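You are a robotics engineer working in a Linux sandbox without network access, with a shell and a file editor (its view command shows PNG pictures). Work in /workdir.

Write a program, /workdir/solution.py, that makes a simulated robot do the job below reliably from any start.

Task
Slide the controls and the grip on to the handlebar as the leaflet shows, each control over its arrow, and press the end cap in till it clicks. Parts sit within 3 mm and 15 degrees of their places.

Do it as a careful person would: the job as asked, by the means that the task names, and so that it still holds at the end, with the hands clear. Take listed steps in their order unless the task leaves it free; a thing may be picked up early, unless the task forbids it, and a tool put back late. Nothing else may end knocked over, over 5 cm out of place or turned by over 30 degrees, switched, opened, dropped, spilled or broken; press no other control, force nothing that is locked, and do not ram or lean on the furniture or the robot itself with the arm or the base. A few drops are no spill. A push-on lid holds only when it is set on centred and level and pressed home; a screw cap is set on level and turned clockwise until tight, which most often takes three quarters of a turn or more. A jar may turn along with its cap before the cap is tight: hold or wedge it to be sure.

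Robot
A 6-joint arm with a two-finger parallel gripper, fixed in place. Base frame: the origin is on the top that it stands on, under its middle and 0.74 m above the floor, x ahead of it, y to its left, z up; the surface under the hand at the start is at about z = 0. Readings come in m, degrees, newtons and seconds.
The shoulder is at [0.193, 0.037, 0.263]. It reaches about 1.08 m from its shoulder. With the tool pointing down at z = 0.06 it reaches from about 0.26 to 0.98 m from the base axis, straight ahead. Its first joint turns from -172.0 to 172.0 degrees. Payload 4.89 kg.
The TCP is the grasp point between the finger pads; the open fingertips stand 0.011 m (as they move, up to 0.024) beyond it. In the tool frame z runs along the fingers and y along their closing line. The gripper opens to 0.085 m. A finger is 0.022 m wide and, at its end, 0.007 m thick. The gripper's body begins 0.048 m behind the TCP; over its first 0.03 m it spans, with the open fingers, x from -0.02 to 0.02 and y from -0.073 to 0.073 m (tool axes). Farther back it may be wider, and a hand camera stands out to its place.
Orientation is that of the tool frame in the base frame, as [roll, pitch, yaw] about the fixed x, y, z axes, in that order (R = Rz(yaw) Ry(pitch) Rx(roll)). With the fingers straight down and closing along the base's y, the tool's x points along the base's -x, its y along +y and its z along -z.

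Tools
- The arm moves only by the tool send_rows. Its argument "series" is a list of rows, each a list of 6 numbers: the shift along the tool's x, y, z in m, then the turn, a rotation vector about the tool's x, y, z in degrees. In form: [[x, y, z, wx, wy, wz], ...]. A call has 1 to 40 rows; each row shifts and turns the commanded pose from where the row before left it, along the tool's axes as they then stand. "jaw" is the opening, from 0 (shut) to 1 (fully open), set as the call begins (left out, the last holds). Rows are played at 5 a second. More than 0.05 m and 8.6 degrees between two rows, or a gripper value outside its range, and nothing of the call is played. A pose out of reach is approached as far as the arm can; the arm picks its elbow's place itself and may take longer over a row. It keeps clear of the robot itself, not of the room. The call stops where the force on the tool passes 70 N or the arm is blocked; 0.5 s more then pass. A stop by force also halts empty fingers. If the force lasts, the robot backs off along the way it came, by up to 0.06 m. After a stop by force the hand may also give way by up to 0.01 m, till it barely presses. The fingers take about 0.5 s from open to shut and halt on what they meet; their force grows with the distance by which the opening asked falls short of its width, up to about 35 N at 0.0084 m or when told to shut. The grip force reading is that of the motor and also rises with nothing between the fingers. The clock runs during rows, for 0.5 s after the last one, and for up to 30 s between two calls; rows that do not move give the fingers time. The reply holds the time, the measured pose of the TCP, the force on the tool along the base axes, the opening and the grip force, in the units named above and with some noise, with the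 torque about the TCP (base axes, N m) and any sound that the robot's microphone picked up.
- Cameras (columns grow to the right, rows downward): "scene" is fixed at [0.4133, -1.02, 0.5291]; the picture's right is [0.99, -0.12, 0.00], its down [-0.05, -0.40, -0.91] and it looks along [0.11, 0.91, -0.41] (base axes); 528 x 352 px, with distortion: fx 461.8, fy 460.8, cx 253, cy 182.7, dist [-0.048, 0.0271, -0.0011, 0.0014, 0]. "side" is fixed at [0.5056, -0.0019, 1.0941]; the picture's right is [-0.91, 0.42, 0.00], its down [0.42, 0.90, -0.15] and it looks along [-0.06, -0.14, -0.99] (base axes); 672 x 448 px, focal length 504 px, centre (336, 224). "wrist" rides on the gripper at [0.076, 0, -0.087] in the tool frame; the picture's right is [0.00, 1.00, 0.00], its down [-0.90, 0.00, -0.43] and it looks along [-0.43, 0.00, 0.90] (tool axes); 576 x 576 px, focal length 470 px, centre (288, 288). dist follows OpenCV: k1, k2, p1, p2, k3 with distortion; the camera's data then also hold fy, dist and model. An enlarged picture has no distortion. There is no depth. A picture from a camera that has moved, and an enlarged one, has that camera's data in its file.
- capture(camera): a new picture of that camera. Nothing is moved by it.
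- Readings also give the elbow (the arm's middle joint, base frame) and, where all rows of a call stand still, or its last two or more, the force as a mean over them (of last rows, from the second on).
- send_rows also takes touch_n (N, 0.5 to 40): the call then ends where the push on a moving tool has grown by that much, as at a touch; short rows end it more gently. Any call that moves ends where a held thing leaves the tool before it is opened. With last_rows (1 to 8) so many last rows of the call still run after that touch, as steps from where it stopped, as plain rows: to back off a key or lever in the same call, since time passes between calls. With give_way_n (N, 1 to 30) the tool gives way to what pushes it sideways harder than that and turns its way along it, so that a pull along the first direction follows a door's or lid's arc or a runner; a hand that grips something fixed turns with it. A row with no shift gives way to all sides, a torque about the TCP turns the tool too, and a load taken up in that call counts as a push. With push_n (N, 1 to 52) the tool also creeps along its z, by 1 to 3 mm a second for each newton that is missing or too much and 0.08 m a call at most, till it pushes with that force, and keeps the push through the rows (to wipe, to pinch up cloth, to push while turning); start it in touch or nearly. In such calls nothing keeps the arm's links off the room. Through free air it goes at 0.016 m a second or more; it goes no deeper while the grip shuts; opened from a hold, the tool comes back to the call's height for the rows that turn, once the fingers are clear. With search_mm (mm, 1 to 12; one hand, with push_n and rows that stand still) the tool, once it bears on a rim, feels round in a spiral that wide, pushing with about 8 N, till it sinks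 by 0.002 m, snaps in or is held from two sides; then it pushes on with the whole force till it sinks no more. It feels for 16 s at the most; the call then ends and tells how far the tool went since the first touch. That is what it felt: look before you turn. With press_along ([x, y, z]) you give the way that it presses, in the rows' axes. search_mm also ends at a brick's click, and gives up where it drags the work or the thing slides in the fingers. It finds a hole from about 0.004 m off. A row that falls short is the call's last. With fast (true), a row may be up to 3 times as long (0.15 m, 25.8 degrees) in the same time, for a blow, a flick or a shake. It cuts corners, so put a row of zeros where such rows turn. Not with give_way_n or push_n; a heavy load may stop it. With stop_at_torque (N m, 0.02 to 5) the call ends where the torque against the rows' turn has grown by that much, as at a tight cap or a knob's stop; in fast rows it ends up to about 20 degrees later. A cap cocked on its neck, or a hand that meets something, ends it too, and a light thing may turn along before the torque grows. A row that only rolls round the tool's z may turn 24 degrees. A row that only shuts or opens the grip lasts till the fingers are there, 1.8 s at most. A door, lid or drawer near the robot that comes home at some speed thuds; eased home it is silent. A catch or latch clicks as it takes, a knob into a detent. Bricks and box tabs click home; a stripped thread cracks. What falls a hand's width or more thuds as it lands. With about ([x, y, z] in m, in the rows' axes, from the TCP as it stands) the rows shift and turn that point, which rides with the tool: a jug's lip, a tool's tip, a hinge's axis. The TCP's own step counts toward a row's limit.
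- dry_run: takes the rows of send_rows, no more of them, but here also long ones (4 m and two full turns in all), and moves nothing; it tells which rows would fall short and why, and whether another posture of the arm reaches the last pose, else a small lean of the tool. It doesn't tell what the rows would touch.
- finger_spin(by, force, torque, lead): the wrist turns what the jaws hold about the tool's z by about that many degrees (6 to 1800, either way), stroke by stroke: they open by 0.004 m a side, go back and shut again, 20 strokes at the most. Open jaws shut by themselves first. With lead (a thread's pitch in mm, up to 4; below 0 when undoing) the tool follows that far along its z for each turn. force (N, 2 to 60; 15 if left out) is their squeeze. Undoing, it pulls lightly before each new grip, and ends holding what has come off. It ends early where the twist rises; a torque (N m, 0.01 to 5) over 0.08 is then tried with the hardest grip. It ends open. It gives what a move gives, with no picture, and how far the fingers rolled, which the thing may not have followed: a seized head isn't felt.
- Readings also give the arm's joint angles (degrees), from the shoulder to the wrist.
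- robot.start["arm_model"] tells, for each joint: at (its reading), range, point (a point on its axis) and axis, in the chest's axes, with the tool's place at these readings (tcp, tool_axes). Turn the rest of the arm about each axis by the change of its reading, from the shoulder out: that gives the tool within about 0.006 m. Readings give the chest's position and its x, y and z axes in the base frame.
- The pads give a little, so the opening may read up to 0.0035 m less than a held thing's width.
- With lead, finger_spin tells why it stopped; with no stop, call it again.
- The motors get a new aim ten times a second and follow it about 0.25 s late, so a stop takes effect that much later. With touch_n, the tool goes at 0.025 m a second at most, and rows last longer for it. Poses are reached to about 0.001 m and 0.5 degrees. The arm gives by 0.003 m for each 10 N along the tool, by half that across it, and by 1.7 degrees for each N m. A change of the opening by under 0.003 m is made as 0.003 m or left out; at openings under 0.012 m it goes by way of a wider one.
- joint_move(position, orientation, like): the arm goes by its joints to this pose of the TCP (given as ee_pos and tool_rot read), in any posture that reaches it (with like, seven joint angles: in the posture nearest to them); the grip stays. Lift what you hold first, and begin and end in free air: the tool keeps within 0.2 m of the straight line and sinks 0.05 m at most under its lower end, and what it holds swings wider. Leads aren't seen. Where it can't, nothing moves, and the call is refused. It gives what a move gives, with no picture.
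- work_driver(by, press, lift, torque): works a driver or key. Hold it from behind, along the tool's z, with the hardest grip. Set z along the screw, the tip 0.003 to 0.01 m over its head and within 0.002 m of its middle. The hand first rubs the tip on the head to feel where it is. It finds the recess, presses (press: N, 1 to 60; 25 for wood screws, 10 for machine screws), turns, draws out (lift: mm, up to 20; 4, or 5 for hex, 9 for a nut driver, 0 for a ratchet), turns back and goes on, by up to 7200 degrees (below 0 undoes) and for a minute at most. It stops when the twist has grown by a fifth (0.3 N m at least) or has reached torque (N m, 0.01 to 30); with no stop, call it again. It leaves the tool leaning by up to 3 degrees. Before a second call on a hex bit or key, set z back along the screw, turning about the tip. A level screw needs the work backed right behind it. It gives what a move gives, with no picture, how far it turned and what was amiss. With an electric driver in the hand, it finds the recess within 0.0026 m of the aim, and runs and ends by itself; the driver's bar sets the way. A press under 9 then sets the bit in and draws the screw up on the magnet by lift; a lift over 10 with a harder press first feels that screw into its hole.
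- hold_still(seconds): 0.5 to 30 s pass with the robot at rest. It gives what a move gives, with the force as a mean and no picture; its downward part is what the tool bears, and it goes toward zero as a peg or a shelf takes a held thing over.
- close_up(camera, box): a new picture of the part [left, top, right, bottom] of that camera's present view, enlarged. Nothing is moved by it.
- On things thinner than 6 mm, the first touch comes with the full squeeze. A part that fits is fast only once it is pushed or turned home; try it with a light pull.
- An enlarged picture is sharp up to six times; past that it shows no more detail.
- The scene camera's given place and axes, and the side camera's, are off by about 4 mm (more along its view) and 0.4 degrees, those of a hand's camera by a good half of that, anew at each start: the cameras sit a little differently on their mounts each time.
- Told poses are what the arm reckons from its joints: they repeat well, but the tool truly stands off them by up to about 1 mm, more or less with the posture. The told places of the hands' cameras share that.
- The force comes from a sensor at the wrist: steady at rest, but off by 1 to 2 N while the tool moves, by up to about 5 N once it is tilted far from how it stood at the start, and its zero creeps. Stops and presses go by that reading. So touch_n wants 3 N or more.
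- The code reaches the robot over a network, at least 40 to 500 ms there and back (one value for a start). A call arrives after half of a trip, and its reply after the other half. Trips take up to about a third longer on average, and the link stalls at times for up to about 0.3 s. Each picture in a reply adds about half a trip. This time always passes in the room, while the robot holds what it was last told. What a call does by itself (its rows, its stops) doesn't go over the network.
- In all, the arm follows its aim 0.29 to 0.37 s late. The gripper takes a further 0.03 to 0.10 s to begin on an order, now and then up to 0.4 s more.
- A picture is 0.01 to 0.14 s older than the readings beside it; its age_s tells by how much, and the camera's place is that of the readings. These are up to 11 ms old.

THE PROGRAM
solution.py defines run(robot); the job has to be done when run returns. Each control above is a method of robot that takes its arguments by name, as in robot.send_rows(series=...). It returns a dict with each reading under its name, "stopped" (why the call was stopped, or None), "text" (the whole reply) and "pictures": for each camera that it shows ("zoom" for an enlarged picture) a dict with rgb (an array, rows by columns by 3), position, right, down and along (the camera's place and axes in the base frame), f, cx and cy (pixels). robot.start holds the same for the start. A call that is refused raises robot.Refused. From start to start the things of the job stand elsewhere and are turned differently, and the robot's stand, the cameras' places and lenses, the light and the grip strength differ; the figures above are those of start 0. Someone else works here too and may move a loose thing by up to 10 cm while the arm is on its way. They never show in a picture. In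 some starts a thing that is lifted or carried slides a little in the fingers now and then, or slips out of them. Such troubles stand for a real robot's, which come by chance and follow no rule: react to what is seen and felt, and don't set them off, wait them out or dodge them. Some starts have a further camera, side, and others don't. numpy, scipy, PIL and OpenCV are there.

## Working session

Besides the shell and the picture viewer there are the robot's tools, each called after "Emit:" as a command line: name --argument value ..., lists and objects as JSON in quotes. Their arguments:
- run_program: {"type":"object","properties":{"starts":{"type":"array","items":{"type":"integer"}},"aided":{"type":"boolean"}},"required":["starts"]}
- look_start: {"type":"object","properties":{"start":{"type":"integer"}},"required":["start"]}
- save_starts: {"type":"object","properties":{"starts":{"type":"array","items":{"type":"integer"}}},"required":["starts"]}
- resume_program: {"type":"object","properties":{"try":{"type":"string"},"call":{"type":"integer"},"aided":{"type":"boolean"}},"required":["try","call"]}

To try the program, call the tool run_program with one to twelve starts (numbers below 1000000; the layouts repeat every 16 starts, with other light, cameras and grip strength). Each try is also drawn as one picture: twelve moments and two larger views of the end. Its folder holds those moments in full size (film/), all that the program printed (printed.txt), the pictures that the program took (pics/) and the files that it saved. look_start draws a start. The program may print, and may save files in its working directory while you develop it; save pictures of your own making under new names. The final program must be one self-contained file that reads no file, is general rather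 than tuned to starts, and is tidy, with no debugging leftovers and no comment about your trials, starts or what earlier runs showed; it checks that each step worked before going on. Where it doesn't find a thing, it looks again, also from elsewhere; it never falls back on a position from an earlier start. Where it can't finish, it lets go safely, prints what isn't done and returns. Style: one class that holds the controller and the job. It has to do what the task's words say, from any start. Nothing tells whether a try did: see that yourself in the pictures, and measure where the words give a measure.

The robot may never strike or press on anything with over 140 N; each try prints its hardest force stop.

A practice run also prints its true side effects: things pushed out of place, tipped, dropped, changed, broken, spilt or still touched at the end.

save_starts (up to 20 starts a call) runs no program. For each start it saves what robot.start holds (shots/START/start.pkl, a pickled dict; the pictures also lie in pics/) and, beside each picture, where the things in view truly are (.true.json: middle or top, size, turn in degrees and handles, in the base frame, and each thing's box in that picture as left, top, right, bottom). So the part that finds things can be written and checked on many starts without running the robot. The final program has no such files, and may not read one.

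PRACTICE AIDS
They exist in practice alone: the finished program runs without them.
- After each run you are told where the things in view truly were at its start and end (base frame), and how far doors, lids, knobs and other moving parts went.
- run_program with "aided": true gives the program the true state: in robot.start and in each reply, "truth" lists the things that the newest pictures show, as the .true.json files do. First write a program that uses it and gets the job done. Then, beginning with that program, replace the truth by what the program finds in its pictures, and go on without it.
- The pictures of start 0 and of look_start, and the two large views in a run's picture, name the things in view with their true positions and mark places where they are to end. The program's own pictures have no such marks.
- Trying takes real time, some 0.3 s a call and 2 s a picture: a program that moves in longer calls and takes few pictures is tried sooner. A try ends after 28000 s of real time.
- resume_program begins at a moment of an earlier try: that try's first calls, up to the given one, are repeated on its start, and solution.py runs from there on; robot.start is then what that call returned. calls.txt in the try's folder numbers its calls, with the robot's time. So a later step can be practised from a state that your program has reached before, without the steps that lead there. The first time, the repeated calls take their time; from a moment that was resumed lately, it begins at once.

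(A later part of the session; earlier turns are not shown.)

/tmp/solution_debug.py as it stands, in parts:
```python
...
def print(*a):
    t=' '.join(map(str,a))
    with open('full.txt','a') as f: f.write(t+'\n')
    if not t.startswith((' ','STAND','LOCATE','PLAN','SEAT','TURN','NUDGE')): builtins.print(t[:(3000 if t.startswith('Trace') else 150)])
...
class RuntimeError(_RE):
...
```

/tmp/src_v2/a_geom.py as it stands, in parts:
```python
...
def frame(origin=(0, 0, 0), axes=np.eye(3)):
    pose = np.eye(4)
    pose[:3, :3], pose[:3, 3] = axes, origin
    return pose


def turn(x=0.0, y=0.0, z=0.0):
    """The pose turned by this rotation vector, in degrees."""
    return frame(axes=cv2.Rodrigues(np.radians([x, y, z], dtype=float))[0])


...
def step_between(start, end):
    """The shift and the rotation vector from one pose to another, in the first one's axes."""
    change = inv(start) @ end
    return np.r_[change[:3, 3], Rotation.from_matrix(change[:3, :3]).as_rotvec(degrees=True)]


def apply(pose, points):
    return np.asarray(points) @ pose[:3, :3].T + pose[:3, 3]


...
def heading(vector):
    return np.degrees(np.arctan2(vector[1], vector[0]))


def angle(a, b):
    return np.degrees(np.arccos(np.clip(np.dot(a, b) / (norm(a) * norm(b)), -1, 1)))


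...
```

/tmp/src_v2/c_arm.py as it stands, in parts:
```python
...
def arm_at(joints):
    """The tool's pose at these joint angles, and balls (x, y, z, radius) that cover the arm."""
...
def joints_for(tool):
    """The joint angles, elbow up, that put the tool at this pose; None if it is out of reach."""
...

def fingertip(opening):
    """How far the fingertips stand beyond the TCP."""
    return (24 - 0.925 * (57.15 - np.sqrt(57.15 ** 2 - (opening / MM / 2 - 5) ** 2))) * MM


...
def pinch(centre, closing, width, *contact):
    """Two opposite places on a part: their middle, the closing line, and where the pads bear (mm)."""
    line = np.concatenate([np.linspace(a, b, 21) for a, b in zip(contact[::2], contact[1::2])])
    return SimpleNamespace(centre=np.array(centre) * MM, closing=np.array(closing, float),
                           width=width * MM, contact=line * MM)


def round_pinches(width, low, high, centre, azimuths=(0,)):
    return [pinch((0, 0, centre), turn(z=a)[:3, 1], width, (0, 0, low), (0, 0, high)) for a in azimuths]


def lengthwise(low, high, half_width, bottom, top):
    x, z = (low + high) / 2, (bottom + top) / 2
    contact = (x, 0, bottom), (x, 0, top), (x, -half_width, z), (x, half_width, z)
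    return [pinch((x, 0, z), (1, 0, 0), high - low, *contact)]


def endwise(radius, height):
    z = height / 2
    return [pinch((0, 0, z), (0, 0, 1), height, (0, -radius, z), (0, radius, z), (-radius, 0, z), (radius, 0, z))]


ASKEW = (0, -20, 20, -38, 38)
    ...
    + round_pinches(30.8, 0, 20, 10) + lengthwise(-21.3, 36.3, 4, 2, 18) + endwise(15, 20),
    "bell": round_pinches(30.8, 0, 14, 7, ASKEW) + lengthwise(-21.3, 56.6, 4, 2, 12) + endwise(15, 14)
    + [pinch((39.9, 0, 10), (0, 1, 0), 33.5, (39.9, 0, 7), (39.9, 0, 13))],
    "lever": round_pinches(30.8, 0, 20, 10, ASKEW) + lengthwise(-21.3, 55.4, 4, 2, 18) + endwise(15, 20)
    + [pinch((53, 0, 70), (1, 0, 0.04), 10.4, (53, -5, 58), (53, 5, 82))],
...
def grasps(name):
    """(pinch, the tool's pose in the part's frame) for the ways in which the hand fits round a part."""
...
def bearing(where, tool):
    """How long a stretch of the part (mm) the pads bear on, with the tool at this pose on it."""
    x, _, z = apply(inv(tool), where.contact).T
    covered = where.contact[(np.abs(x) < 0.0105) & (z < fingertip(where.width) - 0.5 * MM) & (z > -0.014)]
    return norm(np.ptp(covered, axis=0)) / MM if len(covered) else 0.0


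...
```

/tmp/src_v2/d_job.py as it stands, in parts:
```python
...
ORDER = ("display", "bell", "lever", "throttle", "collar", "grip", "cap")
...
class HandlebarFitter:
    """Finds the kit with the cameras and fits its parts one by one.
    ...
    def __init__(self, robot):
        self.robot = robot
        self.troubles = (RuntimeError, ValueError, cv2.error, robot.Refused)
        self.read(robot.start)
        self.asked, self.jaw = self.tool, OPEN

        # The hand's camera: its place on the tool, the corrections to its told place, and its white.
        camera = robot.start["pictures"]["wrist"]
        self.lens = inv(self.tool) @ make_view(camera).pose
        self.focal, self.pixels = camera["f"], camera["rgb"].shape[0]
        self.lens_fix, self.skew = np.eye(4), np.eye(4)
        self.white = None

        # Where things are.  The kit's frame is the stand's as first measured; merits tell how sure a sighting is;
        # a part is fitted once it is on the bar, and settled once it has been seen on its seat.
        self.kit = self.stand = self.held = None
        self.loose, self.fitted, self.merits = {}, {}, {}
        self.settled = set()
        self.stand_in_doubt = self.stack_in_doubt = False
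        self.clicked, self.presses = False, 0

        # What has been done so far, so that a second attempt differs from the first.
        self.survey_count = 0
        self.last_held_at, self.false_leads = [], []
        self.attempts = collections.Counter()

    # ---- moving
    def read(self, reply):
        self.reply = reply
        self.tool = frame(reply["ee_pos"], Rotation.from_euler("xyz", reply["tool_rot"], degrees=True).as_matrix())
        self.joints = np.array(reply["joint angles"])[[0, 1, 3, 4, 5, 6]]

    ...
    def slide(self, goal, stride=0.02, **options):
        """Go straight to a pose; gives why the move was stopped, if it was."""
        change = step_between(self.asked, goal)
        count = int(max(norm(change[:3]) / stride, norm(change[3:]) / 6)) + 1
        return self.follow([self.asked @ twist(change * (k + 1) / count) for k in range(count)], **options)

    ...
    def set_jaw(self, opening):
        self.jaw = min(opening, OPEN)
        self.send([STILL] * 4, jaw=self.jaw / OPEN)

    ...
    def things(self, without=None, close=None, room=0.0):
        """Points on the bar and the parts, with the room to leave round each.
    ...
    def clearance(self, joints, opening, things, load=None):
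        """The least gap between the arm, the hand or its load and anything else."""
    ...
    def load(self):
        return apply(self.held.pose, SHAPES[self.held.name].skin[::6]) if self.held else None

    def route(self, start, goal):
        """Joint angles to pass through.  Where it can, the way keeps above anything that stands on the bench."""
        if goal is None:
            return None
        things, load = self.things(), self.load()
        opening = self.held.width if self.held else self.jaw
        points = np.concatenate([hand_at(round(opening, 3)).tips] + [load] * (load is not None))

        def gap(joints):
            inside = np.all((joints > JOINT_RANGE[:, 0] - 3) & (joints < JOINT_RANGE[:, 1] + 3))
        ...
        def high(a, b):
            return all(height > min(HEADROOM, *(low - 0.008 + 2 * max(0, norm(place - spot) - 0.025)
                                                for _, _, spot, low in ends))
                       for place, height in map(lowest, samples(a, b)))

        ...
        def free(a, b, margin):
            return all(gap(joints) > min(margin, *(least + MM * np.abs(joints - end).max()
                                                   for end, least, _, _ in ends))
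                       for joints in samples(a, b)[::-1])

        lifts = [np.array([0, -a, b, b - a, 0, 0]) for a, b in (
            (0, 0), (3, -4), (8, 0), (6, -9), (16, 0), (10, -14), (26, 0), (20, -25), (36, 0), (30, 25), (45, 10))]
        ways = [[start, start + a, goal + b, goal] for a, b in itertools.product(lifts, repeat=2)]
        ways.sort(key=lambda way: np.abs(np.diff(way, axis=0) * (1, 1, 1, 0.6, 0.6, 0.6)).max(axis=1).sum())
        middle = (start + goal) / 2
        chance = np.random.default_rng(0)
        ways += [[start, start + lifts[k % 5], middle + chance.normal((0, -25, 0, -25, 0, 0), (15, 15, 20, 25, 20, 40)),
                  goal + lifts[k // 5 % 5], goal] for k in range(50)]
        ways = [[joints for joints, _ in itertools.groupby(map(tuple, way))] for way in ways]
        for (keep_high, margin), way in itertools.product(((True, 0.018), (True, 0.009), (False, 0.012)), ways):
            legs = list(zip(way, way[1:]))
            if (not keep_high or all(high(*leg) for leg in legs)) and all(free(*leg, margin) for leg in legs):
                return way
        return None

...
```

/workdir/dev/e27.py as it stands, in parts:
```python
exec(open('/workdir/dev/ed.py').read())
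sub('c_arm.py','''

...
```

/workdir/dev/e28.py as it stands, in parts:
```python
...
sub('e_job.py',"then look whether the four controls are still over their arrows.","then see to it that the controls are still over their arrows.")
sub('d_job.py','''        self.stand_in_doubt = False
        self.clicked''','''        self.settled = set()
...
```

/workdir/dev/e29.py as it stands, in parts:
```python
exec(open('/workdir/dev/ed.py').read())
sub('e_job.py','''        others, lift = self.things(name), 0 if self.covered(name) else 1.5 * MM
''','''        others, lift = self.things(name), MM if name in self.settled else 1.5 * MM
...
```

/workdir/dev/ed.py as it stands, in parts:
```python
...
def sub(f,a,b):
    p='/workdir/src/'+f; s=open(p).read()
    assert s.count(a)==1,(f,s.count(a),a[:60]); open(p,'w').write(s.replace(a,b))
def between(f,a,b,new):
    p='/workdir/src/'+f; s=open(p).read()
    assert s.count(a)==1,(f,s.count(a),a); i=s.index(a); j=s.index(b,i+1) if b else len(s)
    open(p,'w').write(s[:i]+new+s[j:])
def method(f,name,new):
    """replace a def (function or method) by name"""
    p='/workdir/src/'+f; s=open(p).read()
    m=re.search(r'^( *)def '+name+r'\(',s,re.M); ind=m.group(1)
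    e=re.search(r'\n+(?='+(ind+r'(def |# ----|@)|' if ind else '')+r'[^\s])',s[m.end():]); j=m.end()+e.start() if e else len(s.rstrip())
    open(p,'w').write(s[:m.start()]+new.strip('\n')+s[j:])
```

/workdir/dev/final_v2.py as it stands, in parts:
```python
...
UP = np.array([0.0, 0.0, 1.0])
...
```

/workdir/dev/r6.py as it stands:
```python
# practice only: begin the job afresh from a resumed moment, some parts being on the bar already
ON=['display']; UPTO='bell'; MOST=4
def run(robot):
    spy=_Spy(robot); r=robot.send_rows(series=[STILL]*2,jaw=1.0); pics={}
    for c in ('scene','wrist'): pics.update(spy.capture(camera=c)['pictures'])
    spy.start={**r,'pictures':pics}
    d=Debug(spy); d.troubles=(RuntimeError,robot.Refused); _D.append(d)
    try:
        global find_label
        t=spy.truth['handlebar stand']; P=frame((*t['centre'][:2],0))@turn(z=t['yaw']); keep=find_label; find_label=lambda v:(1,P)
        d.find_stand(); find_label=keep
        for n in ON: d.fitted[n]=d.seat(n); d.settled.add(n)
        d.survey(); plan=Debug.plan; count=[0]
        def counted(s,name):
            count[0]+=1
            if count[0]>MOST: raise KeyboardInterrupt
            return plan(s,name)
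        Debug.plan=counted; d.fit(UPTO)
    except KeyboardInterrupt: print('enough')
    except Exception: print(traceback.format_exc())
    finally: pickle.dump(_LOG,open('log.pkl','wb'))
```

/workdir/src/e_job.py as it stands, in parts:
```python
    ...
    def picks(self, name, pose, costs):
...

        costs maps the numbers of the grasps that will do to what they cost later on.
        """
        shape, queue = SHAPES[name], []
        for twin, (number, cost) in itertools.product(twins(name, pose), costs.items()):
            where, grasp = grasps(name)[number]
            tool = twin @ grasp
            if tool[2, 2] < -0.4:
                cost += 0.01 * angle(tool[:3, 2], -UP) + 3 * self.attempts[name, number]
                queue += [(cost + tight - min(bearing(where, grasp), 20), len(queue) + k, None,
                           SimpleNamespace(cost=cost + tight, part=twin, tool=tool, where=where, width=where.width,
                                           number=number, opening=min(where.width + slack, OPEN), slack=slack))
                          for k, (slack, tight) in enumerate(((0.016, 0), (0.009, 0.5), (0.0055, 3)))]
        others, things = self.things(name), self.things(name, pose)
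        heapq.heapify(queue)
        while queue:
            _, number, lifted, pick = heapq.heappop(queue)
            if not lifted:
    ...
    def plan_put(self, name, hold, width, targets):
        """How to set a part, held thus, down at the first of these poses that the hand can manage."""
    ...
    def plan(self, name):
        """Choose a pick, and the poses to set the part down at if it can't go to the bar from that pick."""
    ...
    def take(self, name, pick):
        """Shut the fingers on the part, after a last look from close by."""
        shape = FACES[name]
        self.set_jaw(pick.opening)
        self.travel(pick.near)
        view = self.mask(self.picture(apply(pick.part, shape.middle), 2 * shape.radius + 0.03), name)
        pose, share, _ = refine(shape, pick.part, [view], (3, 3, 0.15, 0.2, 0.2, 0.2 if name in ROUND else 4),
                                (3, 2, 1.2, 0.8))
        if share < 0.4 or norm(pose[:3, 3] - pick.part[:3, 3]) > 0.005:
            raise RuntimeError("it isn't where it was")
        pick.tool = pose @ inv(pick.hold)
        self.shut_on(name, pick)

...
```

```bash
cd /workdir; python3 - <<'E'
exec(open('/workdir/dev/ed.py').read())
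sub('c_arm.py','''    "bell": round_pinches(30.8, 0, 14, 7, ASKEW) + lengthwise(-21.3, 56.6, 4, 2, 12) + endwise(15, 14)
    + [pinch((39.9, 0, 10), (0, 1, 0), 33.5, (39.9, 0, 7), (39.9, 0, 13))],
''','''    "bell": round_pinches(30.8, 0, 14, 7, ASKEW) + lengthwise(-21.3, 56.6, 4, 9, 11) + endwise(15, 14)
    + [pinch((39.9, 0, 10), (0, 1, 0), 33.5, (39.9, 0, 7), (39.9, 0, 13)),
       pinch((15, 0, -5.5), (1, 0, 0), 73, (15, 0, 1), (15, 0, 7), (15, -4, 2.5), (15, 4, 2.5))],
''')
sub('e_job.py','''                cost += 0.01 * angle(tool[:3, 2], -UP) + 3 * self.attempts[name, number]
''','''                cost += 0.01 * angle(tool[:3, 2], -UP) + 3 * self.attempts[name, number] \\
                    + 5 * self.missed_widths[name, where.width]
''')
sub('e_job.py','''            self.set_jaw(pick.opening)
            self.slide(pick.near)
            raise RuntimeError("the fingers didn't shut on it")
''','''            self.missed_widths[name, pick.width] += 1
            self.set_jaw(pick.opening)
            self.slide(pick.near)
            raise RuntimeError("the fingers didn't shut on it")
''')
sub('d_job.py','''        self.attempts = collections.Counter()
''','''        self.attempts, self.missed_widths = collections.Counter(), collections.Counter()
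''')
sub('d_job.py','''    def route(self, start, goal):
''','''    def level_ways(self, start, goal):
        """Ways on which the held part keeps level: up, straight across while it turns about the vertical, and down."""
        first, last = (arm_at(joints)[0] @ self.held.pose for joints in (start, goal))
        spin = last @ inv(first)
        if angle(spin[:3, 2], UP) > 15:
            return
        yaw, shift = heading(spin[:3, 0]), (last - first)[:3, 3]
        for height, by, (begin, end) in itertools.product(
                (0.16, 0.2, 0.25, 0.29), (yaw, yaw - 360 * np.sign(yaw)), ((0, 1), (0.5, 1), (0, 0.5))):
            way = [start]
            for share in np.linspace(0, 1, int(abs(by) / (end - begin) / 45) + 3):
                place = first[:3, 3] + share * shift
                turned = turn(z=by * np.clip((share - begin) / (end - begin), 0, 1)) @ first
                way.append(joints_for(frame((*place[:2], max(place[2], height)), turned[:3, :3]) @ inv(self.held.pose)))
            if all(joints is not None for joints in way) and np.abs(np.diff(way + [goal], axis=0)).max() < 80:
                yield way + [goal]

    def route(self, start, goal):
''')
sub('d_job.py','''        ways = [[joints for joints, _ in itertools.groupby(map(tuple, way))] for way in ways]
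        for (keep_high, margin), way in itertools.product(((True, 0.018), (True, 0.009), (False, 0.012)), ways):
            legs = list(zip(way, way[1:]))
''','''        level = list(self.level_ways(start, goal)) if self.held else []
        for choice, keep_high, margin in ((level, True, 0.018), (level, True, 0.011),
                                          (ways, True, 0.018), (ways, True, 0.009), (ways, False, 0.012)):
            for way in choice:
                way = [joints for joints, _ in itertools.groupby(map(tuple, way))]
                legs = list(zip(way, way[1:]))
''')
sub('d_job.py','''            if (not keep_high or all(high(*leg) for leg in legs)) and all(free(*leg, margin) for leg in legs):
                return way
''','''                if (not keep_high or all(high(*leg) for leg in legs)) and all(free(*leg, margin) for leg in legs):
                    return way
''')
E
bash dev/build.sh; python3 - <<'E'
import sys; sys.path.insert(0,'/workdir')
from solution import *
import collections
c=collections.Counter((round(w.width*1000,1)) for w,g in grasps('bell')); print(c)
for w,g in grasps('bell'):
    if w.width>0.072 and g[0,1]>0: print(round(w.width*1000),round(np.degrees(np.arctan2(g[1,2],g[2,2]))),round(bearing(w,g),1),end=' | ')
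E
```

```text
2097 solution.py
Counter({30.8: 248, 77.9: 96, 33.5: 82, 14.0: 70, 73.0: 58})Traceback (most recent call last):
  File "<stdin>", line 6, in <module>
TypeError: print() got an unexpected keyword argument 'end'
```

```bash
cd /workdir; python3 - <<'E'
exec(open('/workdir/dev/ed.py').read())
sub('d_job.py','''        for height, by, (begin, end) in itertools.product(
                (0.16, 0.2, 0.25, 0.29), (yaw, yaw - 360 * np.sign(yaw)), ((0, 1), (0.5, 1), (0, 0.5))):
''','''        for by, height, (begin, end) in itertools.product(
                (yaw, yaw - 360 * np.sign(yaw)), (0, 0.11, 0.16, 0.2, 0.25, 0.29), ((0, 1), (0.5, 1), (0, 0.5))):
''')
E
bash dev/build.sh final; cp solution.py /tmp/sol_new.py; cp dev/final_v2.py /tmp/sol_old.py; cat > /tmp/lev.py <<'E'
import sys,glob,pickle,time; sys.path.insert(0,'/tmp')
import numpy as np, sol_new as N, sol_old as O
from sol_new import *
rows=[]
for f in sorted(glob.glob('/workdir/runs/03[0-6]*/log.pkl')+glob.glob('/workdir/runs/042*/log.pkl')):
    try: log=pickle.load(open(f,'rb'))
    except Exception as e: print(f,e); continue
    for i,e in enumerate(log[:-2]):
        if e['kind']=='hold' and log[i+1]['kind']=='bar' and log[i+2]['kind']=='hold' and e['views'][0]['tool'][2,3]<.2:
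            a,b=e['views'][0]['tool'],log[i+2]['views'][0]['tool']; out=[]
            ja,jb=joints_for(a),joints_for(b)
            if ja is None or jb is None: continue
            for M in (O,N):
                d=M.HandlebarFitter.__new__(M.HandlebarFitter); d.kit,d.stand,d.loose,d.fitted=e['kit'],e['stand'],e['loose'],e['fitted']
                d.held=SimpleNamespace(name=e['name'],pose=inv(a)@e['pose'],width=max(.03,e['views'][0]['opening']))
                t=time.time(); way=d.route(ja,jb); t=time.time()-t
                if way is None: out+=[-1,-1,-1,t]; continue
                js=np.concatenate([np.linspace(p,q,20) for p,q in zip(way,way[1:])]); P=[arm_at(j)[0]@d.held.pose for j in js]
                xyz=np.array([p[:3,3] for p in P])
                out+=[max(angle(p[:3,2],UP) for p in P),norm(np.diff(xyz,axis=0),axis=1).sum(),xyz[:,2].max(),t]
            rows.append((e['name'],out))
for n in ORDER:
    r=np.array([o for m,o in rows if m==n])
    print(n,len(r),'OLD tilt>20:',(r[:,0]>20).sum(),'med',np.round(np.median(r[:,:4],axis=0),2),'max',np.round(r[:,:4].max(0),2),'| NEW tilt>20:',(r[:,4]>20).sum(),'med',np.round(np.median(r[:,4:],axis=0),2),'max',np.round(r[:,4:].max(0),2),'none',(r[:,4]<0).sum())
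E
python3 /tmp/lev.py
```

```text
1983 solution.py
display 23 OLD tilt>20: 12 med [20.48  0.55  0.29  0.27] max [88.35  1.3   0.68  2.43] | NEW tilt>20: 4 med [2.74 0.41 0.25 0.35] max [88.35  1.3   0.68  2.31] none 0
bell 23 OLD tilt>20: 9 med [13.13  0.39  0.3   0.14] max [58.65  0.77  0.49  3.46] | NEW tilt>20: 6 med [4.44 0.39 0.25 0.18] max [58.65  0.77  0.49  2.07] none 0
lever 23 OLD tilt>20: 11 med [14.51  0.46  0.29  0.14] max [79.93  0.84  0.43  1.03] | NEW tilt>20: 8 med [2.5  0.4  0.25 0.28] max [79.93  0.84  0.43  4.44] none 0
throttle 22 OLD tilt>20: 6 med [4.59 0.39 0.3  0.1 ] max [46.4   0.72  0.41  0.43] | NEW tilt>20: 2 med [1.62 0.36 0.25 0.15] max [46.4   0.68  0.3   1.98] none 0
collar 21 OLD tilt>20: 6 med [6.78 0.51 0.33 0.32] max [97.89  1.35  0.69  0.9 ] | NEW tilt>20: 5 med [1.53 0.42 0.25 0.37] max [97.89  1.35  0.69  2.58] none 0
grip 22 OLD tilt>20: 0 med [0.28 0.37 0.25 0.09] max [5.21 0.56 0.3  0.15] | NEW tilt>20: 0 med [0.28 0.41 0.25 0.18] max [1.3  0.58 0.25 0.65] none 0
cap 21 OLD tilt>20: 5 med [0.59 0.28 0.25 0.14] max [90.38  0.77  0.37  0.59] | NEW tilt>20: 5 med [0.48 0.31 0.25 0.18] max [90.38  0.77  0.37  1.73] none 0
```

```bash
cd /workdir; cat > /tmp/lev2.py <<'E'
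import sys,glob,pickle,time; sys.path.insert(0,'/tmp')
import numpy as np, sol_new as N
from sol_new import *
cases=[]
for f in sorted(glob.glob('/workdir/runs/03[0-6]*/log.pkl')+glob.glob('/workdir/runs/042*/log.pkl')):
    log=pickle.load(open(f,'rb'))
    for i,e in enumerate(log[:-2]):
        if e['kind']=='hold' and log[i+1]['kind']=='bar' and log[i+2]['kind']=='hold' and e['views'][0]['tool'][2,3]<.2:
            cases.append((f[14:25],{k:e[k] for k in('kit','stand','loose','fitted','name','pose')},e['views'][0]['tool'],log[i+2]['views'][0]['tool'],e['views'][0]['opening']))
pickle.dump(cases,open('/tmp/carries.pkl','wb'))
for f,e,a,b,w in cases:
    ja,jb=joints_for(a),joints_for(b)
    if ja is None or jb is None: continue
    d=N.HandlebarFitter.__new__(N.HandlebarFitter); d.kit,d.stand,d.loose,d.fitted=e['kit'],e['stand'],e['loose'],e['fitted']
    d.held=SimpleNamespace(name=e['name'],pose=inv(a)@e['pose'],width=max(.03,w))
    way=d.route(ja,jb)
    js=np.concatenate([np.linspace(p,q,20) for p,q in zip(way,way[1:])]); P=[arm_at(j)[0]@d.held.pose for j in js]
    tilt=max(angle(p[:3,2],UP) for p in P)
    if tilt>20:
        lw=list(d.level_ways(ja,jb)); th,ld=d.things(),d.load()
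        best=max([min(d.clearance(j,d.held.width,th,ld) for p,q in zip(x[1:],x[2:-1]) for j in np.linspace(p,q,6)) for x in lw],default=None)
        print(f,e['name'][:4],'tilt',round(tilt),'zmax',round(max(p[2,3] for p in P),2),'lean',round(angle(a[:3,2],-UP)),'yaw',round(heading((b@inv(a))[:3,0])),np.round(ja).astype(int),np.round(jb).astype(int),'ways',len(lw),best and round(best*1000),'kit',np.round(apply(inv(d.kit),a[:3,3])[:2],2))
E
python3 /tmp/lev2.py
```

```text
030_start22 leve tilt 56 zmax 0.36 lean 53 yaw 97 [ 18  32 150 181 143 -89] [-56  -5 141 147  40 105] ways 14 11 kit [-0.28 -0.04]
030_start23 disp tilt 28 zmax 0.44 lean 53 yaw -176 [ -20   46  111  176  140 -115] [-73  28  84  61  76  11] ways 18 7 kit [-0.17 -0.08]
030_start23 coll tilt 98 zmax 0.69 lean 45 yaw -92 [-80  43 135 222  75 164] [-35  24  91  93 130 -56] ways 12 6 kit [0.09 0.16]
030_start29 bell tilt 59 zmax 0.3 lean 53 yaw 91 [-12  32 135 156 142 -76] [-90  -3 145 166  42 121] ways 14 11 kit [ 0.02 -0.2 ]
030_start29 leve tilt 80 zmax 0.34 lean 52 yaw -110 [-39  49 129 223  61 154] [ -28   14  119  142  141 -101] ways 18 9 kit [-0.21 -0.18]
030_start29 thro tilt 23 zmax 0.3 lean 49 yaw 18 [-46  23 134 119 124  -5] [-36  34  73  62 117 -24] ways 0 None kit [ 0.19 -0.14]
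031_start31 bell tilt 24 zmax 0.25 lean 66 yaw -8 [-68  35 117  87  71 -12] [-51  16 100  70  66  23] ways 0 None kit [-0.04 -0.15]
031_start31 leve tilt 22 zmax 0.29 lean 53 yaw 135 [ 39  25 143 147 139 -63] [-58   8 113  86  51  42] ways 18 11 kit [-0.29  0.05]
031_start33 cap tilt 90 zmax 0.33 lean 38 yaw 176 [-51  35 128 189  62 -44] [-56  45  53  45  87   2] ways 0 None kit [-0.16 -0.07]
031_start34 coll tilt 45 zmax 0.36 lean 45 yaw -179 [-82  40 116 163  46 101] [-40  33  75  70 117 -31] ways 18 25 kit [0.01 0.18]
031_start36 coll tilt 33 zmax 0.27 lean 27 yaw 86 [-15  23 143 180  66 122] [-33  49  49  45  80   8] ways 0 None kit [-0.23  0.11]
033_start19 leve tilt 32 zmax 0.42 lean 53 yaw -24 [-110   47   85   81   71   15] [-97  20  99  87  47  49] ways 18 18 kit [ 0.08 -0.24]
033_start37 bell tilt 49 zmax 0.42 lean 39 yaw -176 [ -35   38  128  201  109 -126] [-44  17  99  74  64  28] ways 0 None kit [ 0.18 -0.14]
033_start37 coll tilt 25 zmax 0.4 lean 52 yaw -167 [  21   38  148  200  141 -108] [-32  33  76  57  80   8] ways 18 10 kit [-0.17  0.01]
033_start38 leve tilt 40 zmax 0.29 lean 52 yaw 132 [  16   36  151  196  142 -101] [-51  20  99  91  46  52] ways 18 10 kit [-0.26 -0.03]
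033_start38 cap tilt 58 zmax 0.25 lean 52 yaw -110 [ -37   58   60   75   58 -150] [-25  18  91 104  91 -10] ways 0 None kit [0.13 0.06]
034_start41 disp tilt 88 zmax 0.39 lean 37 yaw 0 [-26  35 117 171 123  57] [-73  27  84  61  77  11] ways 0 None kit [-0.15 -0.08]
036_start42 disp tilt 88 zmax 0.27 lean 38 yaw -91 [-87  54  63  83 110 153] [-50  27  86  75 126 -37] ways 0 None kit [ 0.19 -0.19]
036_start42 bell tilt 47 zmax 0.31 lean 50 yaw -41 [-87  53  67  71  98 -66] [-71  59  31  31  88   0] ways 0 None kit [ 0.09 -0.14]
036_start42 leve tilt 44 zmax 0.31 lean 53 yaw 168 [ -71   42  129  191  140 -114] [-97  20  98  87  48  47] ways 18 8 kit [ 0.01 -0.16]
036_start42 cap tilt 60 zmax 0.31 lean 6 yaw 150 [-88  35 100 134  96 108] [-69  52  41  41  97  -6] ways 0 None kit [ 0.15 -0.15]
036_start43 disp tilt 88 zmax 0.68 lean 37 yaw -146 [-47  50  70  93 116 139] [ -8  25  90  78 129 -39] ways 0 None kit [ 0.19 -0.24]
036_start44 bell tilt 23 zmax 0.49 lean 53 yaw 125 [-85  50  79  89 127 -36] [ -68    8  139  195  107 -165] ways 12 9 kit [ 0.07 -0.19]
036_start44 leve tilt 34 zmax 0.43 lean 53 yaw 1 [-114   51   76   84   56   31] [-101   26   90   81   49   44] ways 18 1 kit [ 0.13 -0.22]
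036_start44 thro tilt 46 zmax 0.28 lean 45 yaw 157 [-82  52  73  95 125 -44] [-100   -3  142  172   58  141] ways 18 -2 kit [ 0.12 -0.15]
036_start44 cap tilt 58 zmax 0.25 lean 57 yaw -19 [-87  73  32  52 116 -18] [-84  10 103 114  90   5] ways 0 None kit [ 0.16 -0.16]
036_start45 leve tilt 79 zmax 0.3 lean 33 yaw -5 [ -32   33   96   96   92 -145] [ -28   14  120  145  140 -105] ways 0 None kit [-0.1  -0.18]
036_start45 cap tilt 83 zmax 0.37 lean 37 yaw -63 [-50  33 149 209  62 -44] [-59  38  63  55  90   0] ways 0 None kit [-0.07 -0.19]
042_start53 bell tilt 50 zmax 0.42 lean 39 yaw -176 [ -34   38  128  200  111 -126] [-45  17  98  72  63  27] ways 0 None kit [ 0.18 -0.14]
042_start53 coll tilt 25 zmax 0.4 lean 53 yaw -166 [  21   38  148  200  141 -107] [-32  33  75  56  80   8] ways 18 9 kit [-0.17  0.01]
```

```bash
cd /workdir; python3 - <<'E'
exec(open('/workdir/dev/ed.py').read())
method('d_job.py','level_ways','''
    def level_ways(self, start, goal):
        """Ways on which the held part keeps level, turning only about the vertical; the short and low ones first."""
        first, last = (arm_at(joints)[0] @ self.held.pose for joints in (start, goal))
        spin = last @ inv(first)
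        if angle(spin[:3, 2], UP) > 15:
            return
        yaw, shift = heading(spin[:3, 0]), (last - first)[:3, 3]
        bows = [0 * UP, -0.1 * self.kit[:3, 1], 0.12 * self.stand[:3, 3] / norm(self.stand[:3, 3])]
        for bow, by, height, (begin, end) in itertools.product(
                bows, (yaw, yaw - 360 * np.sign(yaw)), (0, 0.11, 0.16, 0.21, 0.26), ((0, 1), (0.5, 1), (0, 0.5))):
            way = [start]
            for share in np.linspace(0, 1, int(abs(by) / (end - begin) / 45) + 3):
                place = first[:3, 3] + share * shift + np.sin(np.pi * share) * bow
                turned = turn(z=by * np.clip((share - begin) / (end - begin), 0, 1)) @ first
                way.append(joints_for(frame((*place[:2], max(place[2], height)), turned[:3, :3]) @ inv(self.held.pose)))
            if all(joints is not None for joints in way) and np.abs(np.diff(way + [goal], axis=0)).max() < 80:
                yield way + [goal]
''')
sub('d_job.py','(level, True, 0.011)','(level, True, 0.009)')
E
bash dev/build.sh final; cp solution.py /tmp/sol_new.py; python3 /tmp/lev.py | sed 's/OLD.*| NEW/NEW/'; python3 /tmp/lev2.py | grep -v "ways 0"
```

```text
1984 solution.py
display 23 NEW tilt>20: 4 med [2.74 0.41 0.25 0.49] max [88.35  1.3   0.68  3.37] none 0
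bell 23 NEW tilt>20: 4 med [3.28 0.4  0.25 0.2 ] max [49.9   0.65  0.42  2.04] none 0
lever 23 NEW tilt>20: 3 med [2.01 0.38 0.25 0.35] max [78.81  0.84  0.43  5.58] none 0
throttle 22 NEW tilt>20: 1 med [1.62 0.36 0.25 0.19] max [23.11  0.62  0.3   5.4 ] none 0
collar 21 NEW tilt>20: 2 med [1.18 0.43 0.26 0.46] max [45.41  0.65  0.36  2.66] none 0
grip 22 NEW tilt>20: 0 med [0.28 0.41 0.25 0.23] max [1.3  0.6  0.26 0.72] none 0
cap 21 NEW tilt>20: 5 med [0.48 0.34 0.25 0.22] max [90.38  0.77  0.37  1.06] none 0
030_start23 disp tilt 28 zmax 0.44 lean 53 yaw -176 [ -20   46  111  176  140 -115] [-73  28  84  61  76  11] ways 43 9 kit [-0.17 -0.08]
031_start34 coll tilt 45 zmax 0.36 lean 45 yaw -179 [-82  40 116 163  46 101] [-40  33  75  70 117 -31] ways 39 25 kit [0.01 0.18]
033_start19 leve tilt 32 zmax 0.42 lean 53 yaw -24 [-110   47   85   81   71   15] [-97  20  99  87  47  49] ways 45 25 kit [ 0.08 -0.24]
036_start44 leve tilt 34 zmax 0.43 lean 53 yaw 1 [-114   51   76   84   56   31] [-101   26   90   81   49   44] ways 45 17 kit [ 0.13 -0.22]
```

```bash
cd /workdir; python3 - <<'E'
exec(open('/workdir/dev/ed.py').read())
method('d_job.py','level_ways','''
    def carrying_ways(self, start, goal):
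        """Ways on which the held part turns about one axis, so that a level part keeps level; short, low ones first."""
        first, last = (arm_at(joints)[0] @ self.held.pose for joints in (start, goal))
        shift, spin = (last - first)[:3, 3], step_between(np.eye(4), last @ inv(first))[3:]
        bows = [0 * UP, -0.1 * self.kit[:3, 1], 0.12 * self.stand[:3, 3] / norm(self.stand[:3, 3])]
        spins = [spin] + [spin * (1 - 360 / norm(spin))] if norm(spin) > 20 else [spin]
        for bow, spin, height, (begin, end) in itertools.product(
                bows, spins, (0, 0.11, 0.16, 0.21, 0.26), ((0, 1), (0.5, 1), (0, 0.5))):
            way = [start]
            for share in np.linspace(0, 1, int(norm(spin) / (end - begin) / 45) + 3):
                place = first[:3, 3] + share * shift + np.sin(np.pi * share) * bow
                turned = turn(*spin * np.clip((share - begin) / (end - begin), 0, 1)) @ first
                way.append(joints_for(frame((*place[:2], max(place[2], height)), turned[:3, :3]) @ inv(self.held.pose)))
            if all(joints is not None for joints in way) and np.abs(np.diff(way + [goal], axis=0)).max() < 80:
                yield way + [goal]
''')
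sub('d_job.py','spins = [spin] + [spin * (1 - 360 / norm(spin))] if norm(spin) > 20 else [spin]','spins = [spin, spin * (1 - 360 / norm(spin))] if norm(spin) > 20 else [spin]')
sub('d_job.py','''        level = list(self.level_ways(start, goal)) if self.held else []
        for choice, keep_high, margin in ((level, True, 0.018), (level, True, 0.009),
''','''        carrying = list(self.carrying_ways(start, goal)) if self.held else []
        for choice, keep_high, margin in ((carrying, True, 0.018), (carrying, True, 0.009),
''')
E
bash dev/build.sh final; cp solution.py /tmp/sol_new.py; sed -i 's/level_ways/carrying_ways/' /tmp/lev2.py; python3 /tmp/lev.py | sed 's/OLD.*| NEW/NEW/'; python3 /tmp/lev2.py | cut -c1-60; sed -n '/def route/,/# ---- looking/p' src/d_job.py
```

```text
1982 solution.py
display 23 NEW tilt>20: 3 med [2.57 0.41 0.25 0.47] max [94.87  0.65  0.27  3.25] none 0
bell 23 NEW tilt>20: 4 med [3.28 0.36 0.25 0.27] max [47.04  0.49  0.26  2.31] none 0
lever 23 NEW tilt>20: 3 med [2.17 0.38 0.25 0.33] max [78.81  0.84  0.43  3.82] none 0
throttle 22 NEW tilt>20: 1 med [1.62 0.36 0.25 0.21] max [23.11  0.54  0.26  4.83] none 0
collar 21 NEW tilt>20: 2 med [1.16 0.43 0.26 0.46] max [45.41  0.65  0.36  2.73] none 0
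grip 22 NEW tilt>20: 0 med [0.28 0.41 0.25 0.22] max [1.24 0.6  0.26 0.75] none 0
cap 21 NEW tilt>20: 5 med [0.48 0.31 0.25 0.33] max [90.38  0.48  0.26  2.31] none 0
030_start29 thro tilt 23 zmax 0.25 lean 49 yaw 18 [-46  23 1
031_start31 bell tilt 24 zmax 0.25 lean 66 yaw -8 [-68  35 1
031_start33 cap tilt 90 zmax 0.25 lean 38 yaw 176 [-51  35 1
031_start34 coll tilt 45 zmax 0.36 lean 45 yaw -179 [-82  40
031_start36 coll tilt 25 zmax 0.26 lean 27 yaw 86 [-15  23 1
033_start19 leve tilt 32 zmax 0.42 lean 53 yaw -24 [-110   4
033_start37 bell tilt 23 zmax 0.25 lean 39 yaw -176 [ -35   
033_start38 cap tilt 58 zmax 0.25 lean 52 yaw -110 [ -37   5
034_start41 disp tilt 88 zmax 0.26 lean 37 yaw 0 [-26  35 11
036_start42 disp tilt 95 zmax 0.26 lean 38 yaw -91 [-87  54 
036_start42 bell tilt 47 zmax 0.26 lean 50 yaw -41 [-87  53 
036_start42 cap tilt 59 zmax 0.25 lean 6 yaw 150 [-88  35 10
036_start43 disp tilt 93 zmax 0.26 lean 37 yaw -146 [-47  50
036_start44 leve tilt 34 zmax 0.43 lean 53 yaw 1 [-114   51 
036_start44 cap tilt 58 zmax 0.25 lean 57 yaw -19 [-87  73  
036_start45 leve tilt 79 zmax 0.25 lean 33 yaw -5 [ -32   33
036_start45 cap tilt 83 zmax 0.26 lean 37 yaw -63 [-50  33 1
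042_start53 bell tilt 23 zmax 0.25 lean 39 yaw -176 [ -34   
    def route(self, start, goal):
        """Joint angles to pass through.  Where it can, the way keeps above anything that stands on the bench."""
        if goal is None:
            return None
        things, load = self.things(), self.load()
        opening = self.held.width if self.held else self.jaw
        points = np.concatenate([hand_at(round(opening, 3)).tips] + [load] * (load is not None))

        def gap(joints):
            inside = np.all((joints > JOINT_RANGE[:, 0] - 3) & (joints < JOINT_RANGE[:, 1] + 3))
            return self.clearance(joints if inside else None, opening, things, load)

        def lowest(joints):
            tool = arm_at(joints)[0]
            return tool[:2, 3], apply(tool, points)[:, 2].min()

        ends = [(joints, gap(joints) - MM, *lowest(joints)) for joints in (start, goal)]

        def samples(a, b):
            return np.linspace(a, b, int(np.max(np.abs(np.subtract(b, a)) * (1, 1, 1, 0.4, 0.4, 0.2)) / 1.2) + 2)

        @functools.lru_cache(maxsize=None)
        def high(a, b):
            return all(height > min(HEADROOM, *(low - 0.008 + 2 * max(0, norm(place - spot) - 0.025)
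                                                for _, _, spot, low in ends))
                       for place, height in map(lowest, samples(a, b)))

        @functools.lru_cache(maxsize=None)
        def free(a, b, margin):
            return all(gap(joints) > min(margin, *(least + MM * np.abs(joints - end).max()
                                                   for end, least, _, _ in ends))
                       for joints in samples(a, b)[::-1])

        lifts = [np.array([0, -a, b, b - a, 0, 0]) for a, b in (
            (0, 0), (3, -4), (8, 0), (6, -9), (16, 0), (10, -14), (26, 0), (20, -25), (36, 0), (30, 25), (45, 10))]
        ways = [[start, start + a, goal + b, goal] for a, b in itertools.product(lifts, repeat=2)]
        ways.sort(key=lambda way: np.abs(np.diff(way, axis=0) * (1, 1, 1, 0.6, 0.6, 0.6)).max(axis=1).sum())
        middle = (start + goal) / 2
        chance = np.random.default_rng(0)
        ways += [[start, start + lifts[k % 5], middle + chance.normal((0, -25, 0, -25, 0, 0), (15, 15, 20, 25, 20, 40)),
                  goal + lifts[k // 5 % 5], goal] for k in range(50)]
        carrying = list(self.carrying_ways(start, goal)) if self.held else []
        for choice, keep_high, margin in ((carrying, True, 0.018), (carrying, True, 0.009),
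                                          (ways, True, 0.018), (ways, True, 0.009), (ways, False, 0.012)):
            for way in choice:
                way = [joints for joints, _ in itertools.groupby(map(tuple, way))]
                legs = list(zip(way, way[1:]))
                if (not keep_high or all(high(*leg) for leg in legs)) and all(free(*leg, margin) for leg in legs):
                    return way
        return None

    # ---- looking
```

```bash
cd /workdir; python3 - <<'E'
exec(open('/workdir/dev/ed.py').read())
between('d_job.py','        lifts = [np.array([0, -a, b, b - a, 0, 0])','    # ---- looking','''        carrying, plain = list(self.carrying_ways(start, goal)) if self.held else [], joint_ways(start, goal)
        for ways, keep_high, margin in ((carrying, True, 0.018), (carrying, True, 0.012),
                                        (plain, True, 0.018), (plain, True, 0.009), (plain, False, 0.012)):
            for way in ways:
                way = [joints for joints, _ in itertools.groupby(map(tuple, way))]
                legs = list(zip(way, way[1:]))
                if (not keep_high or all(high(*leg) for leg in legs)) and all(free(*leg, margin) for leg in legs):
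                    return way
        return None

''')
sub('c_arm.py','''def fingertip(opening):
''','''def joint_ways(start, goal):
    """Ways from one set of joint angles to another: lifted more and more at the ends, then by roundabouts."""
    lifts = [np.array([0, -a, b, b - a, 0, 0]) for a, b in (
        (0, 0), (3, -4), (8, 0), (6, -9), (16, 0), (10, -14), (26, 0), (20, -25), (36, 0), (30, 25), (45, 10))]
    ways = [[start, start + a, goal + b, goal] for a, b in itertools.product(lifts, repeat=2)]
    ways.sort(key=lambda way: np.abs(np.diff(way, axis=0) * (1, 1, 1, 0.6, 0.6, 0.6)).max(axis=1).sum())
    swerves = np.random.default_rng(0).normal((0, -25, 0, -25, 0, 0), (15, 15, 20, 25, 20, 40), (50, 6))
    return ways + [[start, start + lifts[k % 5], (start + goal) / 2 + swerve, goal + lifts[k // 5 % 5], goal]
                   for k, swerve in enumerate(swerves)]


def fingertip(opening):
''')
E
bash dev/build.sh final; cp solution.py /tmp/sol_new.py; awk 'length>120{print FILENAME": "FNR}' solution.py; python3 /tmp/lev.py | sed 's/OLD.*| NEW/NEW/'; sed -i "s/MOST=4/MOST=6/" dev/r6.py; bash dev/build.sh dev/r6.py
```

```text
1985 solution.py
display 23 NEW tilt>20: 4 med [2.74 0.41 0.25 0.42] max [94.87  1.3   0.68  4.89] none 0
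bell 23 NEW tilt>20: 6 med [3.46 0.36 0.25 0.26] max [58.65  0.77  0.49  3.08] none 0
lever 23 NEW tilt>20: 7 med [2.5  0.4  0.25 0.31] max [78.81  0.84  0.43  5.02] none 0
throttle 22 NEW tilt>20: 1 med [1.62 0.36 0.25 0.2 ] max [23.11  0.57  0.26  4.26] none 0
collar 21 NEW tilt>20: 4 med [1.16 0.44 0.26 0.45] max [45.41  0.65  0.4   2.69] none 0
grip 22 NEW tilt>20: 0 med [0.28 0.41 0.25 0.2 ] max [1.24 0.6  0.26 0.65] none 0
cap 21 NEW tilt>20: 5 med [0.48 0.32 0.25 0.32] max [90.38  0.48  0.26  2.22] none 0
2120 solution.py
```

Emit:
resume_program --try "049_start61" --call 91 --aided true

```text
start 61: the program ran to its end; ended at 595 s after 150 calls; force stops 0; side effects: none; picture: runs/054_start61/film.png
truly, at the start (base frame, m): clip-on display middle [0.621, -0.261, 0.026], turned -80.0 degrees; bike bell middle [0.419, -0.165, 0.013], turned -1.0 degrees; cut-out brake lever middle [0.705, -0.41, 0.073], turned 144.0 degrees; blue paddle throttle middle [0.178, -0.199, 0.018], turned -110.0 degrees; grip collar middle [0.6, -0.364, 0.014], turned -29.0 degrees; rubber grip middle [0.185, -0.349, 0.054], turned -15.0 degrees; bar end cap middle [0.357, -0.529, 0.012], turned 121.0 degrees; handlebar stand middle [0.44, -0.335, 0.118], turned -180.0 degrees; handlebar kit board middle [0.44, -0.325, 0.004], turned -180.0 degrees
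truly, at the end (base frame, m): clip-on display middle [0.44, -0.328, 0.066], turned -180.0 degrees; bike bell middle [0.458, -0.336, 0.082], turned 89.0 degrees; cut-out brake lever middle [0.706, -0.41, 0.073], turned 144.0 degrees; blue paddle throttle middle [0.178, -0.199, 0.018], turned -110.0 degrees; grip collar middle [0.6, -0.364, 0.014], turned -29.0 degrees; rubber grip middle [0.185, -0.349, 0.054], turned -15.0 degrees; bar end cap middle [0.357, -0.529, 0.012], turned 121.0 degrees; handlebar stand middle [0.44, -0.335, 0.118], turned -180.0 degrees; handlebar kit board middle [0.44, -0.325, 0.004], turned -180.0 degrees; handlebar leaflet middle [0.737, -0.578, 0.133], turned -179.0 degrees
bell: it isn't in the fingers as it should be
bell: the arm didn't arrive (stopped in row 11: the held thing left the tool; the commanded pose is now the measured one)
```

```bash
cd /workdir; f=$(ls -d runs/* | tail -1)/full.txt; sed -n '/FIT bell/,$p' $f | grep -v -E "^    #|spot time" | cut -c1-220 | head -60; grep STOP $f | cut -c1-150 | head -20
```

```text
  FIT bell call 26 t 302.4
LOCATE bell merit 0.88 share 0.74 [458.2, -93.2, 16.8] yaw -117.7 up [13.5, -0.2] tilt 166.5 TRUE [440.5, -127.9] z[-13.0, 29.0] yaw 62.0 tilt 168 (0.3s)
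PLAN bell cost 4.5 lean -33 az 90 w 73.0 open 85 q [-27.0, 46.0, 151.0, 229.0, 102.0, -6.0] RESTAGE (11.8s)
  TAKE share [0.71] shift [-0.4, -1.4, -0.0] w 0.0736
  HOLD bell change [0.0, -0.0, 0.0, 0.0, -0.0, 0.0] shares [] in tool [2.9, 14.3, 11.3] axis -0.0 [457.8, -94.6, 62.4] yaw -118.1 up [13.5, -0.4] tilt 166.5 TRUE [455.2, -89.4] z[-13.0, 30.0] yaw 53.0 tilt 168
bell: it isn't in the fingers as it should be
  SPOT bell 0.65 [473.3, -53.7, 18.5] yaw -120.0 up [9.6, 0.0] tilt 170.4 TRUE [454.2, -89.4] z[-13.0, 29.0] yaw 53.0 tilt 168
LOCATE bell merit 0.76 share 0.65 [477.7, -58.3, 16.8] yaw -126.7 up [12.9, 0.6] tilt 167.1 TRUE [454.2, -89.4] z[-13.0, 29.0] yaw 53.0 tilt 168 (0.3s)
SEAT display shares [0.77] [0.0, -0.1, 0.2] yaw 0.2 up [-1.4, 0.2] tilt 1.4 TRUE [440.0, -335.5] z[48.0, 84.0] yaw 90.0 tilt 2 (10s)
PLAN bell cost 3.4 lean -53 az 90 w 73.0 open 85 q [-13.0, 66.0, 145.0, 259.0, 116.0, 6.0] RESTAGE (10.1s)
  TAKE share [0.78] shift [-0.7, -1.5, -0.1] w 0.0736
  HOLD bell change [1.5, -2.3, 0.9, -1.0, -0.5, 4.4] shares [0.69, 0.67, 0.43, 0.16, 0.31, 0.14, 0.07, 0.14, 0.7] in tool [4.0, 14.1, 11.8] axis 0.5 [478.1, -62.5, 65.2] yaw -131.6 up [12.7, 0.9] tilt 167.3 TRUE [453.9, 
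LOCATE bell merit 0.80 share 0.60 [513.2, -163.1, 18.4] yaw 90.2 up [0.2, 74.6] tilt 105.4 TRUE [526.6, -128.0] z[-5.0, 35.0] yaw -92.0 tilt 105 (0.3s)
PLAN bell cost 8.3 lean -45 az 90 w 77.9 open 85 q [-24.0, 47.0, 91.0, 96.0, 107.0, 162.0] RESTAGE (9.9s)
  TAKE share [0.85] shift [-0.5, 0.4, -0.2] w 0.078
  HOLD bell change [1.6, -0.4, 0.3, -1.2, -0.8, 0.5] shares [0.87] in tool [-10.8, 16.5, 15.5] axis 0.6 [512.8, -161.0, 67.7] yaw 89.4 up [0.7, 76.0] tilt 104.0 TRUE [525.6, -126.0] z[45.0, 85.0] yaw -92.0 tilt 105
LOCATE bell merit 0.76 share 0.69 [506.8, -140.8, -0.7] yaw 5.1 up [-0.0, 0.0] tilt 0.0 TRUE [506.0, -140.3] z[0.0, 26.0] yaw 4.0 tilt 0 (0.5s)
PLAN bell cost -3.3 lean 53 az 0 w 30.8 open 47 q [-22.0, 49.0, 89.0, 89.0, 112.0, -18.0] direct (6.4s)
  TAKE share [0.69] shift [-0.7, -0.5, 0.2] w 0.0308
  HOLD bell change [-0.6, -0.5, 0.1, 0.1, 2.7, 0.0] shares [0.93] in tool [-12.9, -0.8, 24.5] axis -0.1 [505.2, -141.7, 49.9] yaw 4.9 up [-2.8, 0.1] tilt 2.8 TRUE [506.1, -140.6] z[51.0, 77.0] yaw 5.0 tilt 0
bell: the arm didn't arrive (stopped in row 11: the held thing left the tool; the commanded pose is now the measured one)
  SPOT bell 0.80 [503.8, -219.2, 9.0] yaw 0.0 up [0.0, 0.0] tilt 0.0 TRUE [504.1, -218.4] z[9.0, 35.0] yaw -5.0 tilt 0
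LOCATE bell merit 0.83 share 0.74 [503.9, -218.4, 8.1] yaw -3.9 up [-0.0, -0.0] tilt 0.0 TRUE [504.1, -218.4] z[9.0, 35.0] yaw -5.0 tilt 0 (0.6s)
SEAT display shares [0.75] [-0.3, -0.1, 0.0] yaw 0.2 up [-1.4, 0.1] tilt 1.4 TRUE [440.0, -335.5] z[48.0, 84.0] yaw 90.0 tilt 2 (8s)
PLAN bell cost 0.9 lean 53 az 0 w 30.8 open 40 q [-31.0, 51.0, 84.0, 85.0, 111.0, -17.0] direct (6.3s)
  TAKE share [0.7] shift [-0.9, -0.9, 0.2] w 0.0308
  HOLD bell change [-0.1, -0.6, 0.5, 0.1, 2.5, 0.9] shares [0.93] in tool [-13.4, -0.8, 24.5] axis -0.0 [503.1, -219.7, 58.0] yaw -3.7 up [-2.7, 0.1] tilt 2.7 TRUE [504.0, -218.7] z[58.0, 85.0] yaw -4.0 tilt 0
  BAR moved [-0.72, -1.53] share 1.0
  HOLD bell change [0.3, 0.0, 0.3, 0.1, -1.0, 0.1] shares [0.83] in tool [-13.4, -0.8, 24.1] axis -0.1 [501.0, -334.6, 246.2] yaw 0.7 up [0.8, 0.3] tilt 0.9 TRUE [501.0, -334.0] z[245.0, 275.0] yaw 0.0 tilt 3
  MOUNT cost 6.0 drop 14 lean 51 az 179 q [-42.0, 43.0, 89.0, 89.0, 121.0, -29.0]
  THREAD True [0.1, 0.3, 219.7] yaw -179.9 up [0.2, 0.0] tilt 0.2
SEAT bell shares [0.82] [0.4, 1.6, 0.4] yaw -1.0 up [-3.9, 0.4] tilt 4.0 TRUE [440.0, -335.7] z[66.0, 97.0] yaw -1.0 tilt 3 (9s)
    #40 t337 n6  p[449.6, -103.0, 76.6] F[-0.8, -0.4, -0.5] w13.6 STOP row 6: the held thing left the tool  
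    #66 t410 n13 {'touch_n': 3.5} p[506.5, -146.5, 28.0] F[-0.2, 0.2, 1.0] w73.6 STOP row 13: touch  
    #106 t509 n18  p[514.2, -240.1, 188.5] F[1.1, 1.1, 0.7] w17.6 STOP row 11: the held thing left the tool HEARD thud 
    #136 t566 n9 {'touch_n': 5.0} p[450.0, -335.5, 234.0] F[0.5, 0.3, -0.7] w30.8 STOP row 6: touch  
```

```bash
cd /workdir; python3 - <<'E'
exec(open('/workdir/dev/ed.py').read())
sub('c_arm.py','''(39.9, 0, 7), (39.9, 0, 13)),
       pinch((15, 0, -5.5), (1, 0, 0), 73, (15, 0, 1), (15, 0, 7), (15, -4, 2.5), (15, 4, 2.5))],
''','''(39.9, 0, 7), (39.9, 0, 13))],
''')
sub('d_job.py','(carrying, True, 0.012)','(carrying, True, 0.009)')
E
bash dev/build.sh final; cp solution.py /tmp/sol_new.py; cat > /tmp/ud.py <<'E'
import sys,glob,pickle,time; sys.path.insert(0,'/tmp')
import numpy as np, sol_new as N
from sol_new import *
log=pickle.load(open('/workdir/runs/054_start61/log.pkl','rb'))
st=[e for e in log if e['kind']=='fit'][0]['state']; P=[e for e in log if e['kind']=='locate'][0]['pose']
rng=np.random.default_rng(1)
for k in range(10):
    d=N.HandlebarFitter.__new__(N.HandlebarFitter); d.__dict__.update(pickle.loads(pickle.dumps(st)))
    c=frame(P[:3,3]); T=P if k==0 else frame((rng.uniform(-.1,.25),rng.uniform(-.02,.05),0))@c@turn(z=rng.uniform(0,360))@inv(c)@P
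    d.loose['bell']=T; t=time.time(); p,tg=d.plan('bell')
    if p is None: print(k,'RAKE',round(time.time()-t)); continue
    put=tg and d.plan_put('bell',p.hold,p.width,tg)
    print(k,'w',round(p.width*1000,1),'closing',np.round(p.where.closing,2),'lean',round(angle(p.tool[:3,2],-UP)),'bear',round(bearing(p.where,inv(p.hold)),1),'->',put and np.round(put.target[2,:3],2),put and round(angle(put.tool[:3,2],-UP)),round(time.time()-t),'s')
E
python3 /tmp/ud.py
```

```text
1984 solution.py
0 w 30.8 closing [0. 1. 0.] lean 39 bear 13.3 -> [0.93 0.   0.37] 59 12 s
1 w 30.8 closing [0. 1. 0.] lean 39 bear 13.3 -> [0.93 0.   0.37] 59 10 s
2 w 30.8 closing [0. 1. 0.] lean 39 bear 13.3 -> [0.93 0.   0.37] 59 10 s
3 w 30.8 closing [0. 1. 0.] lean 39 bear 13.3 -> [0.93 0.   0.37] 59 11 s
4 w 30.8 closing [0. 1. 0.] lean 39 bear 13.3 -> [0.93 0.   0.37] 59 11 s
5 w 30.8 closing [0. 1. 0.] lean 39 bear 13.3 -> [0.93 0.   0.37] 59 10 s
6 w 30.8 closing [0. 1. 0.] lean 39 bear 13.3 -> [0.93 0.   0.37] 59 9 s
7 w 30.8 closing [0. 1. 0.] lean 2 bear 14.0 -> [ 0.17  0.   -0.99] 5 10 s
8 w 30.8 closing [0. 1. 0.] lean 39 bear 13.3 -> [0.93 0.   0.37] 59 10 s
9 w 30.8 closing [0. 1. 0.] lean 39 bear 13.3 -> [0.93 0.   0.37] 59 10 s
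```

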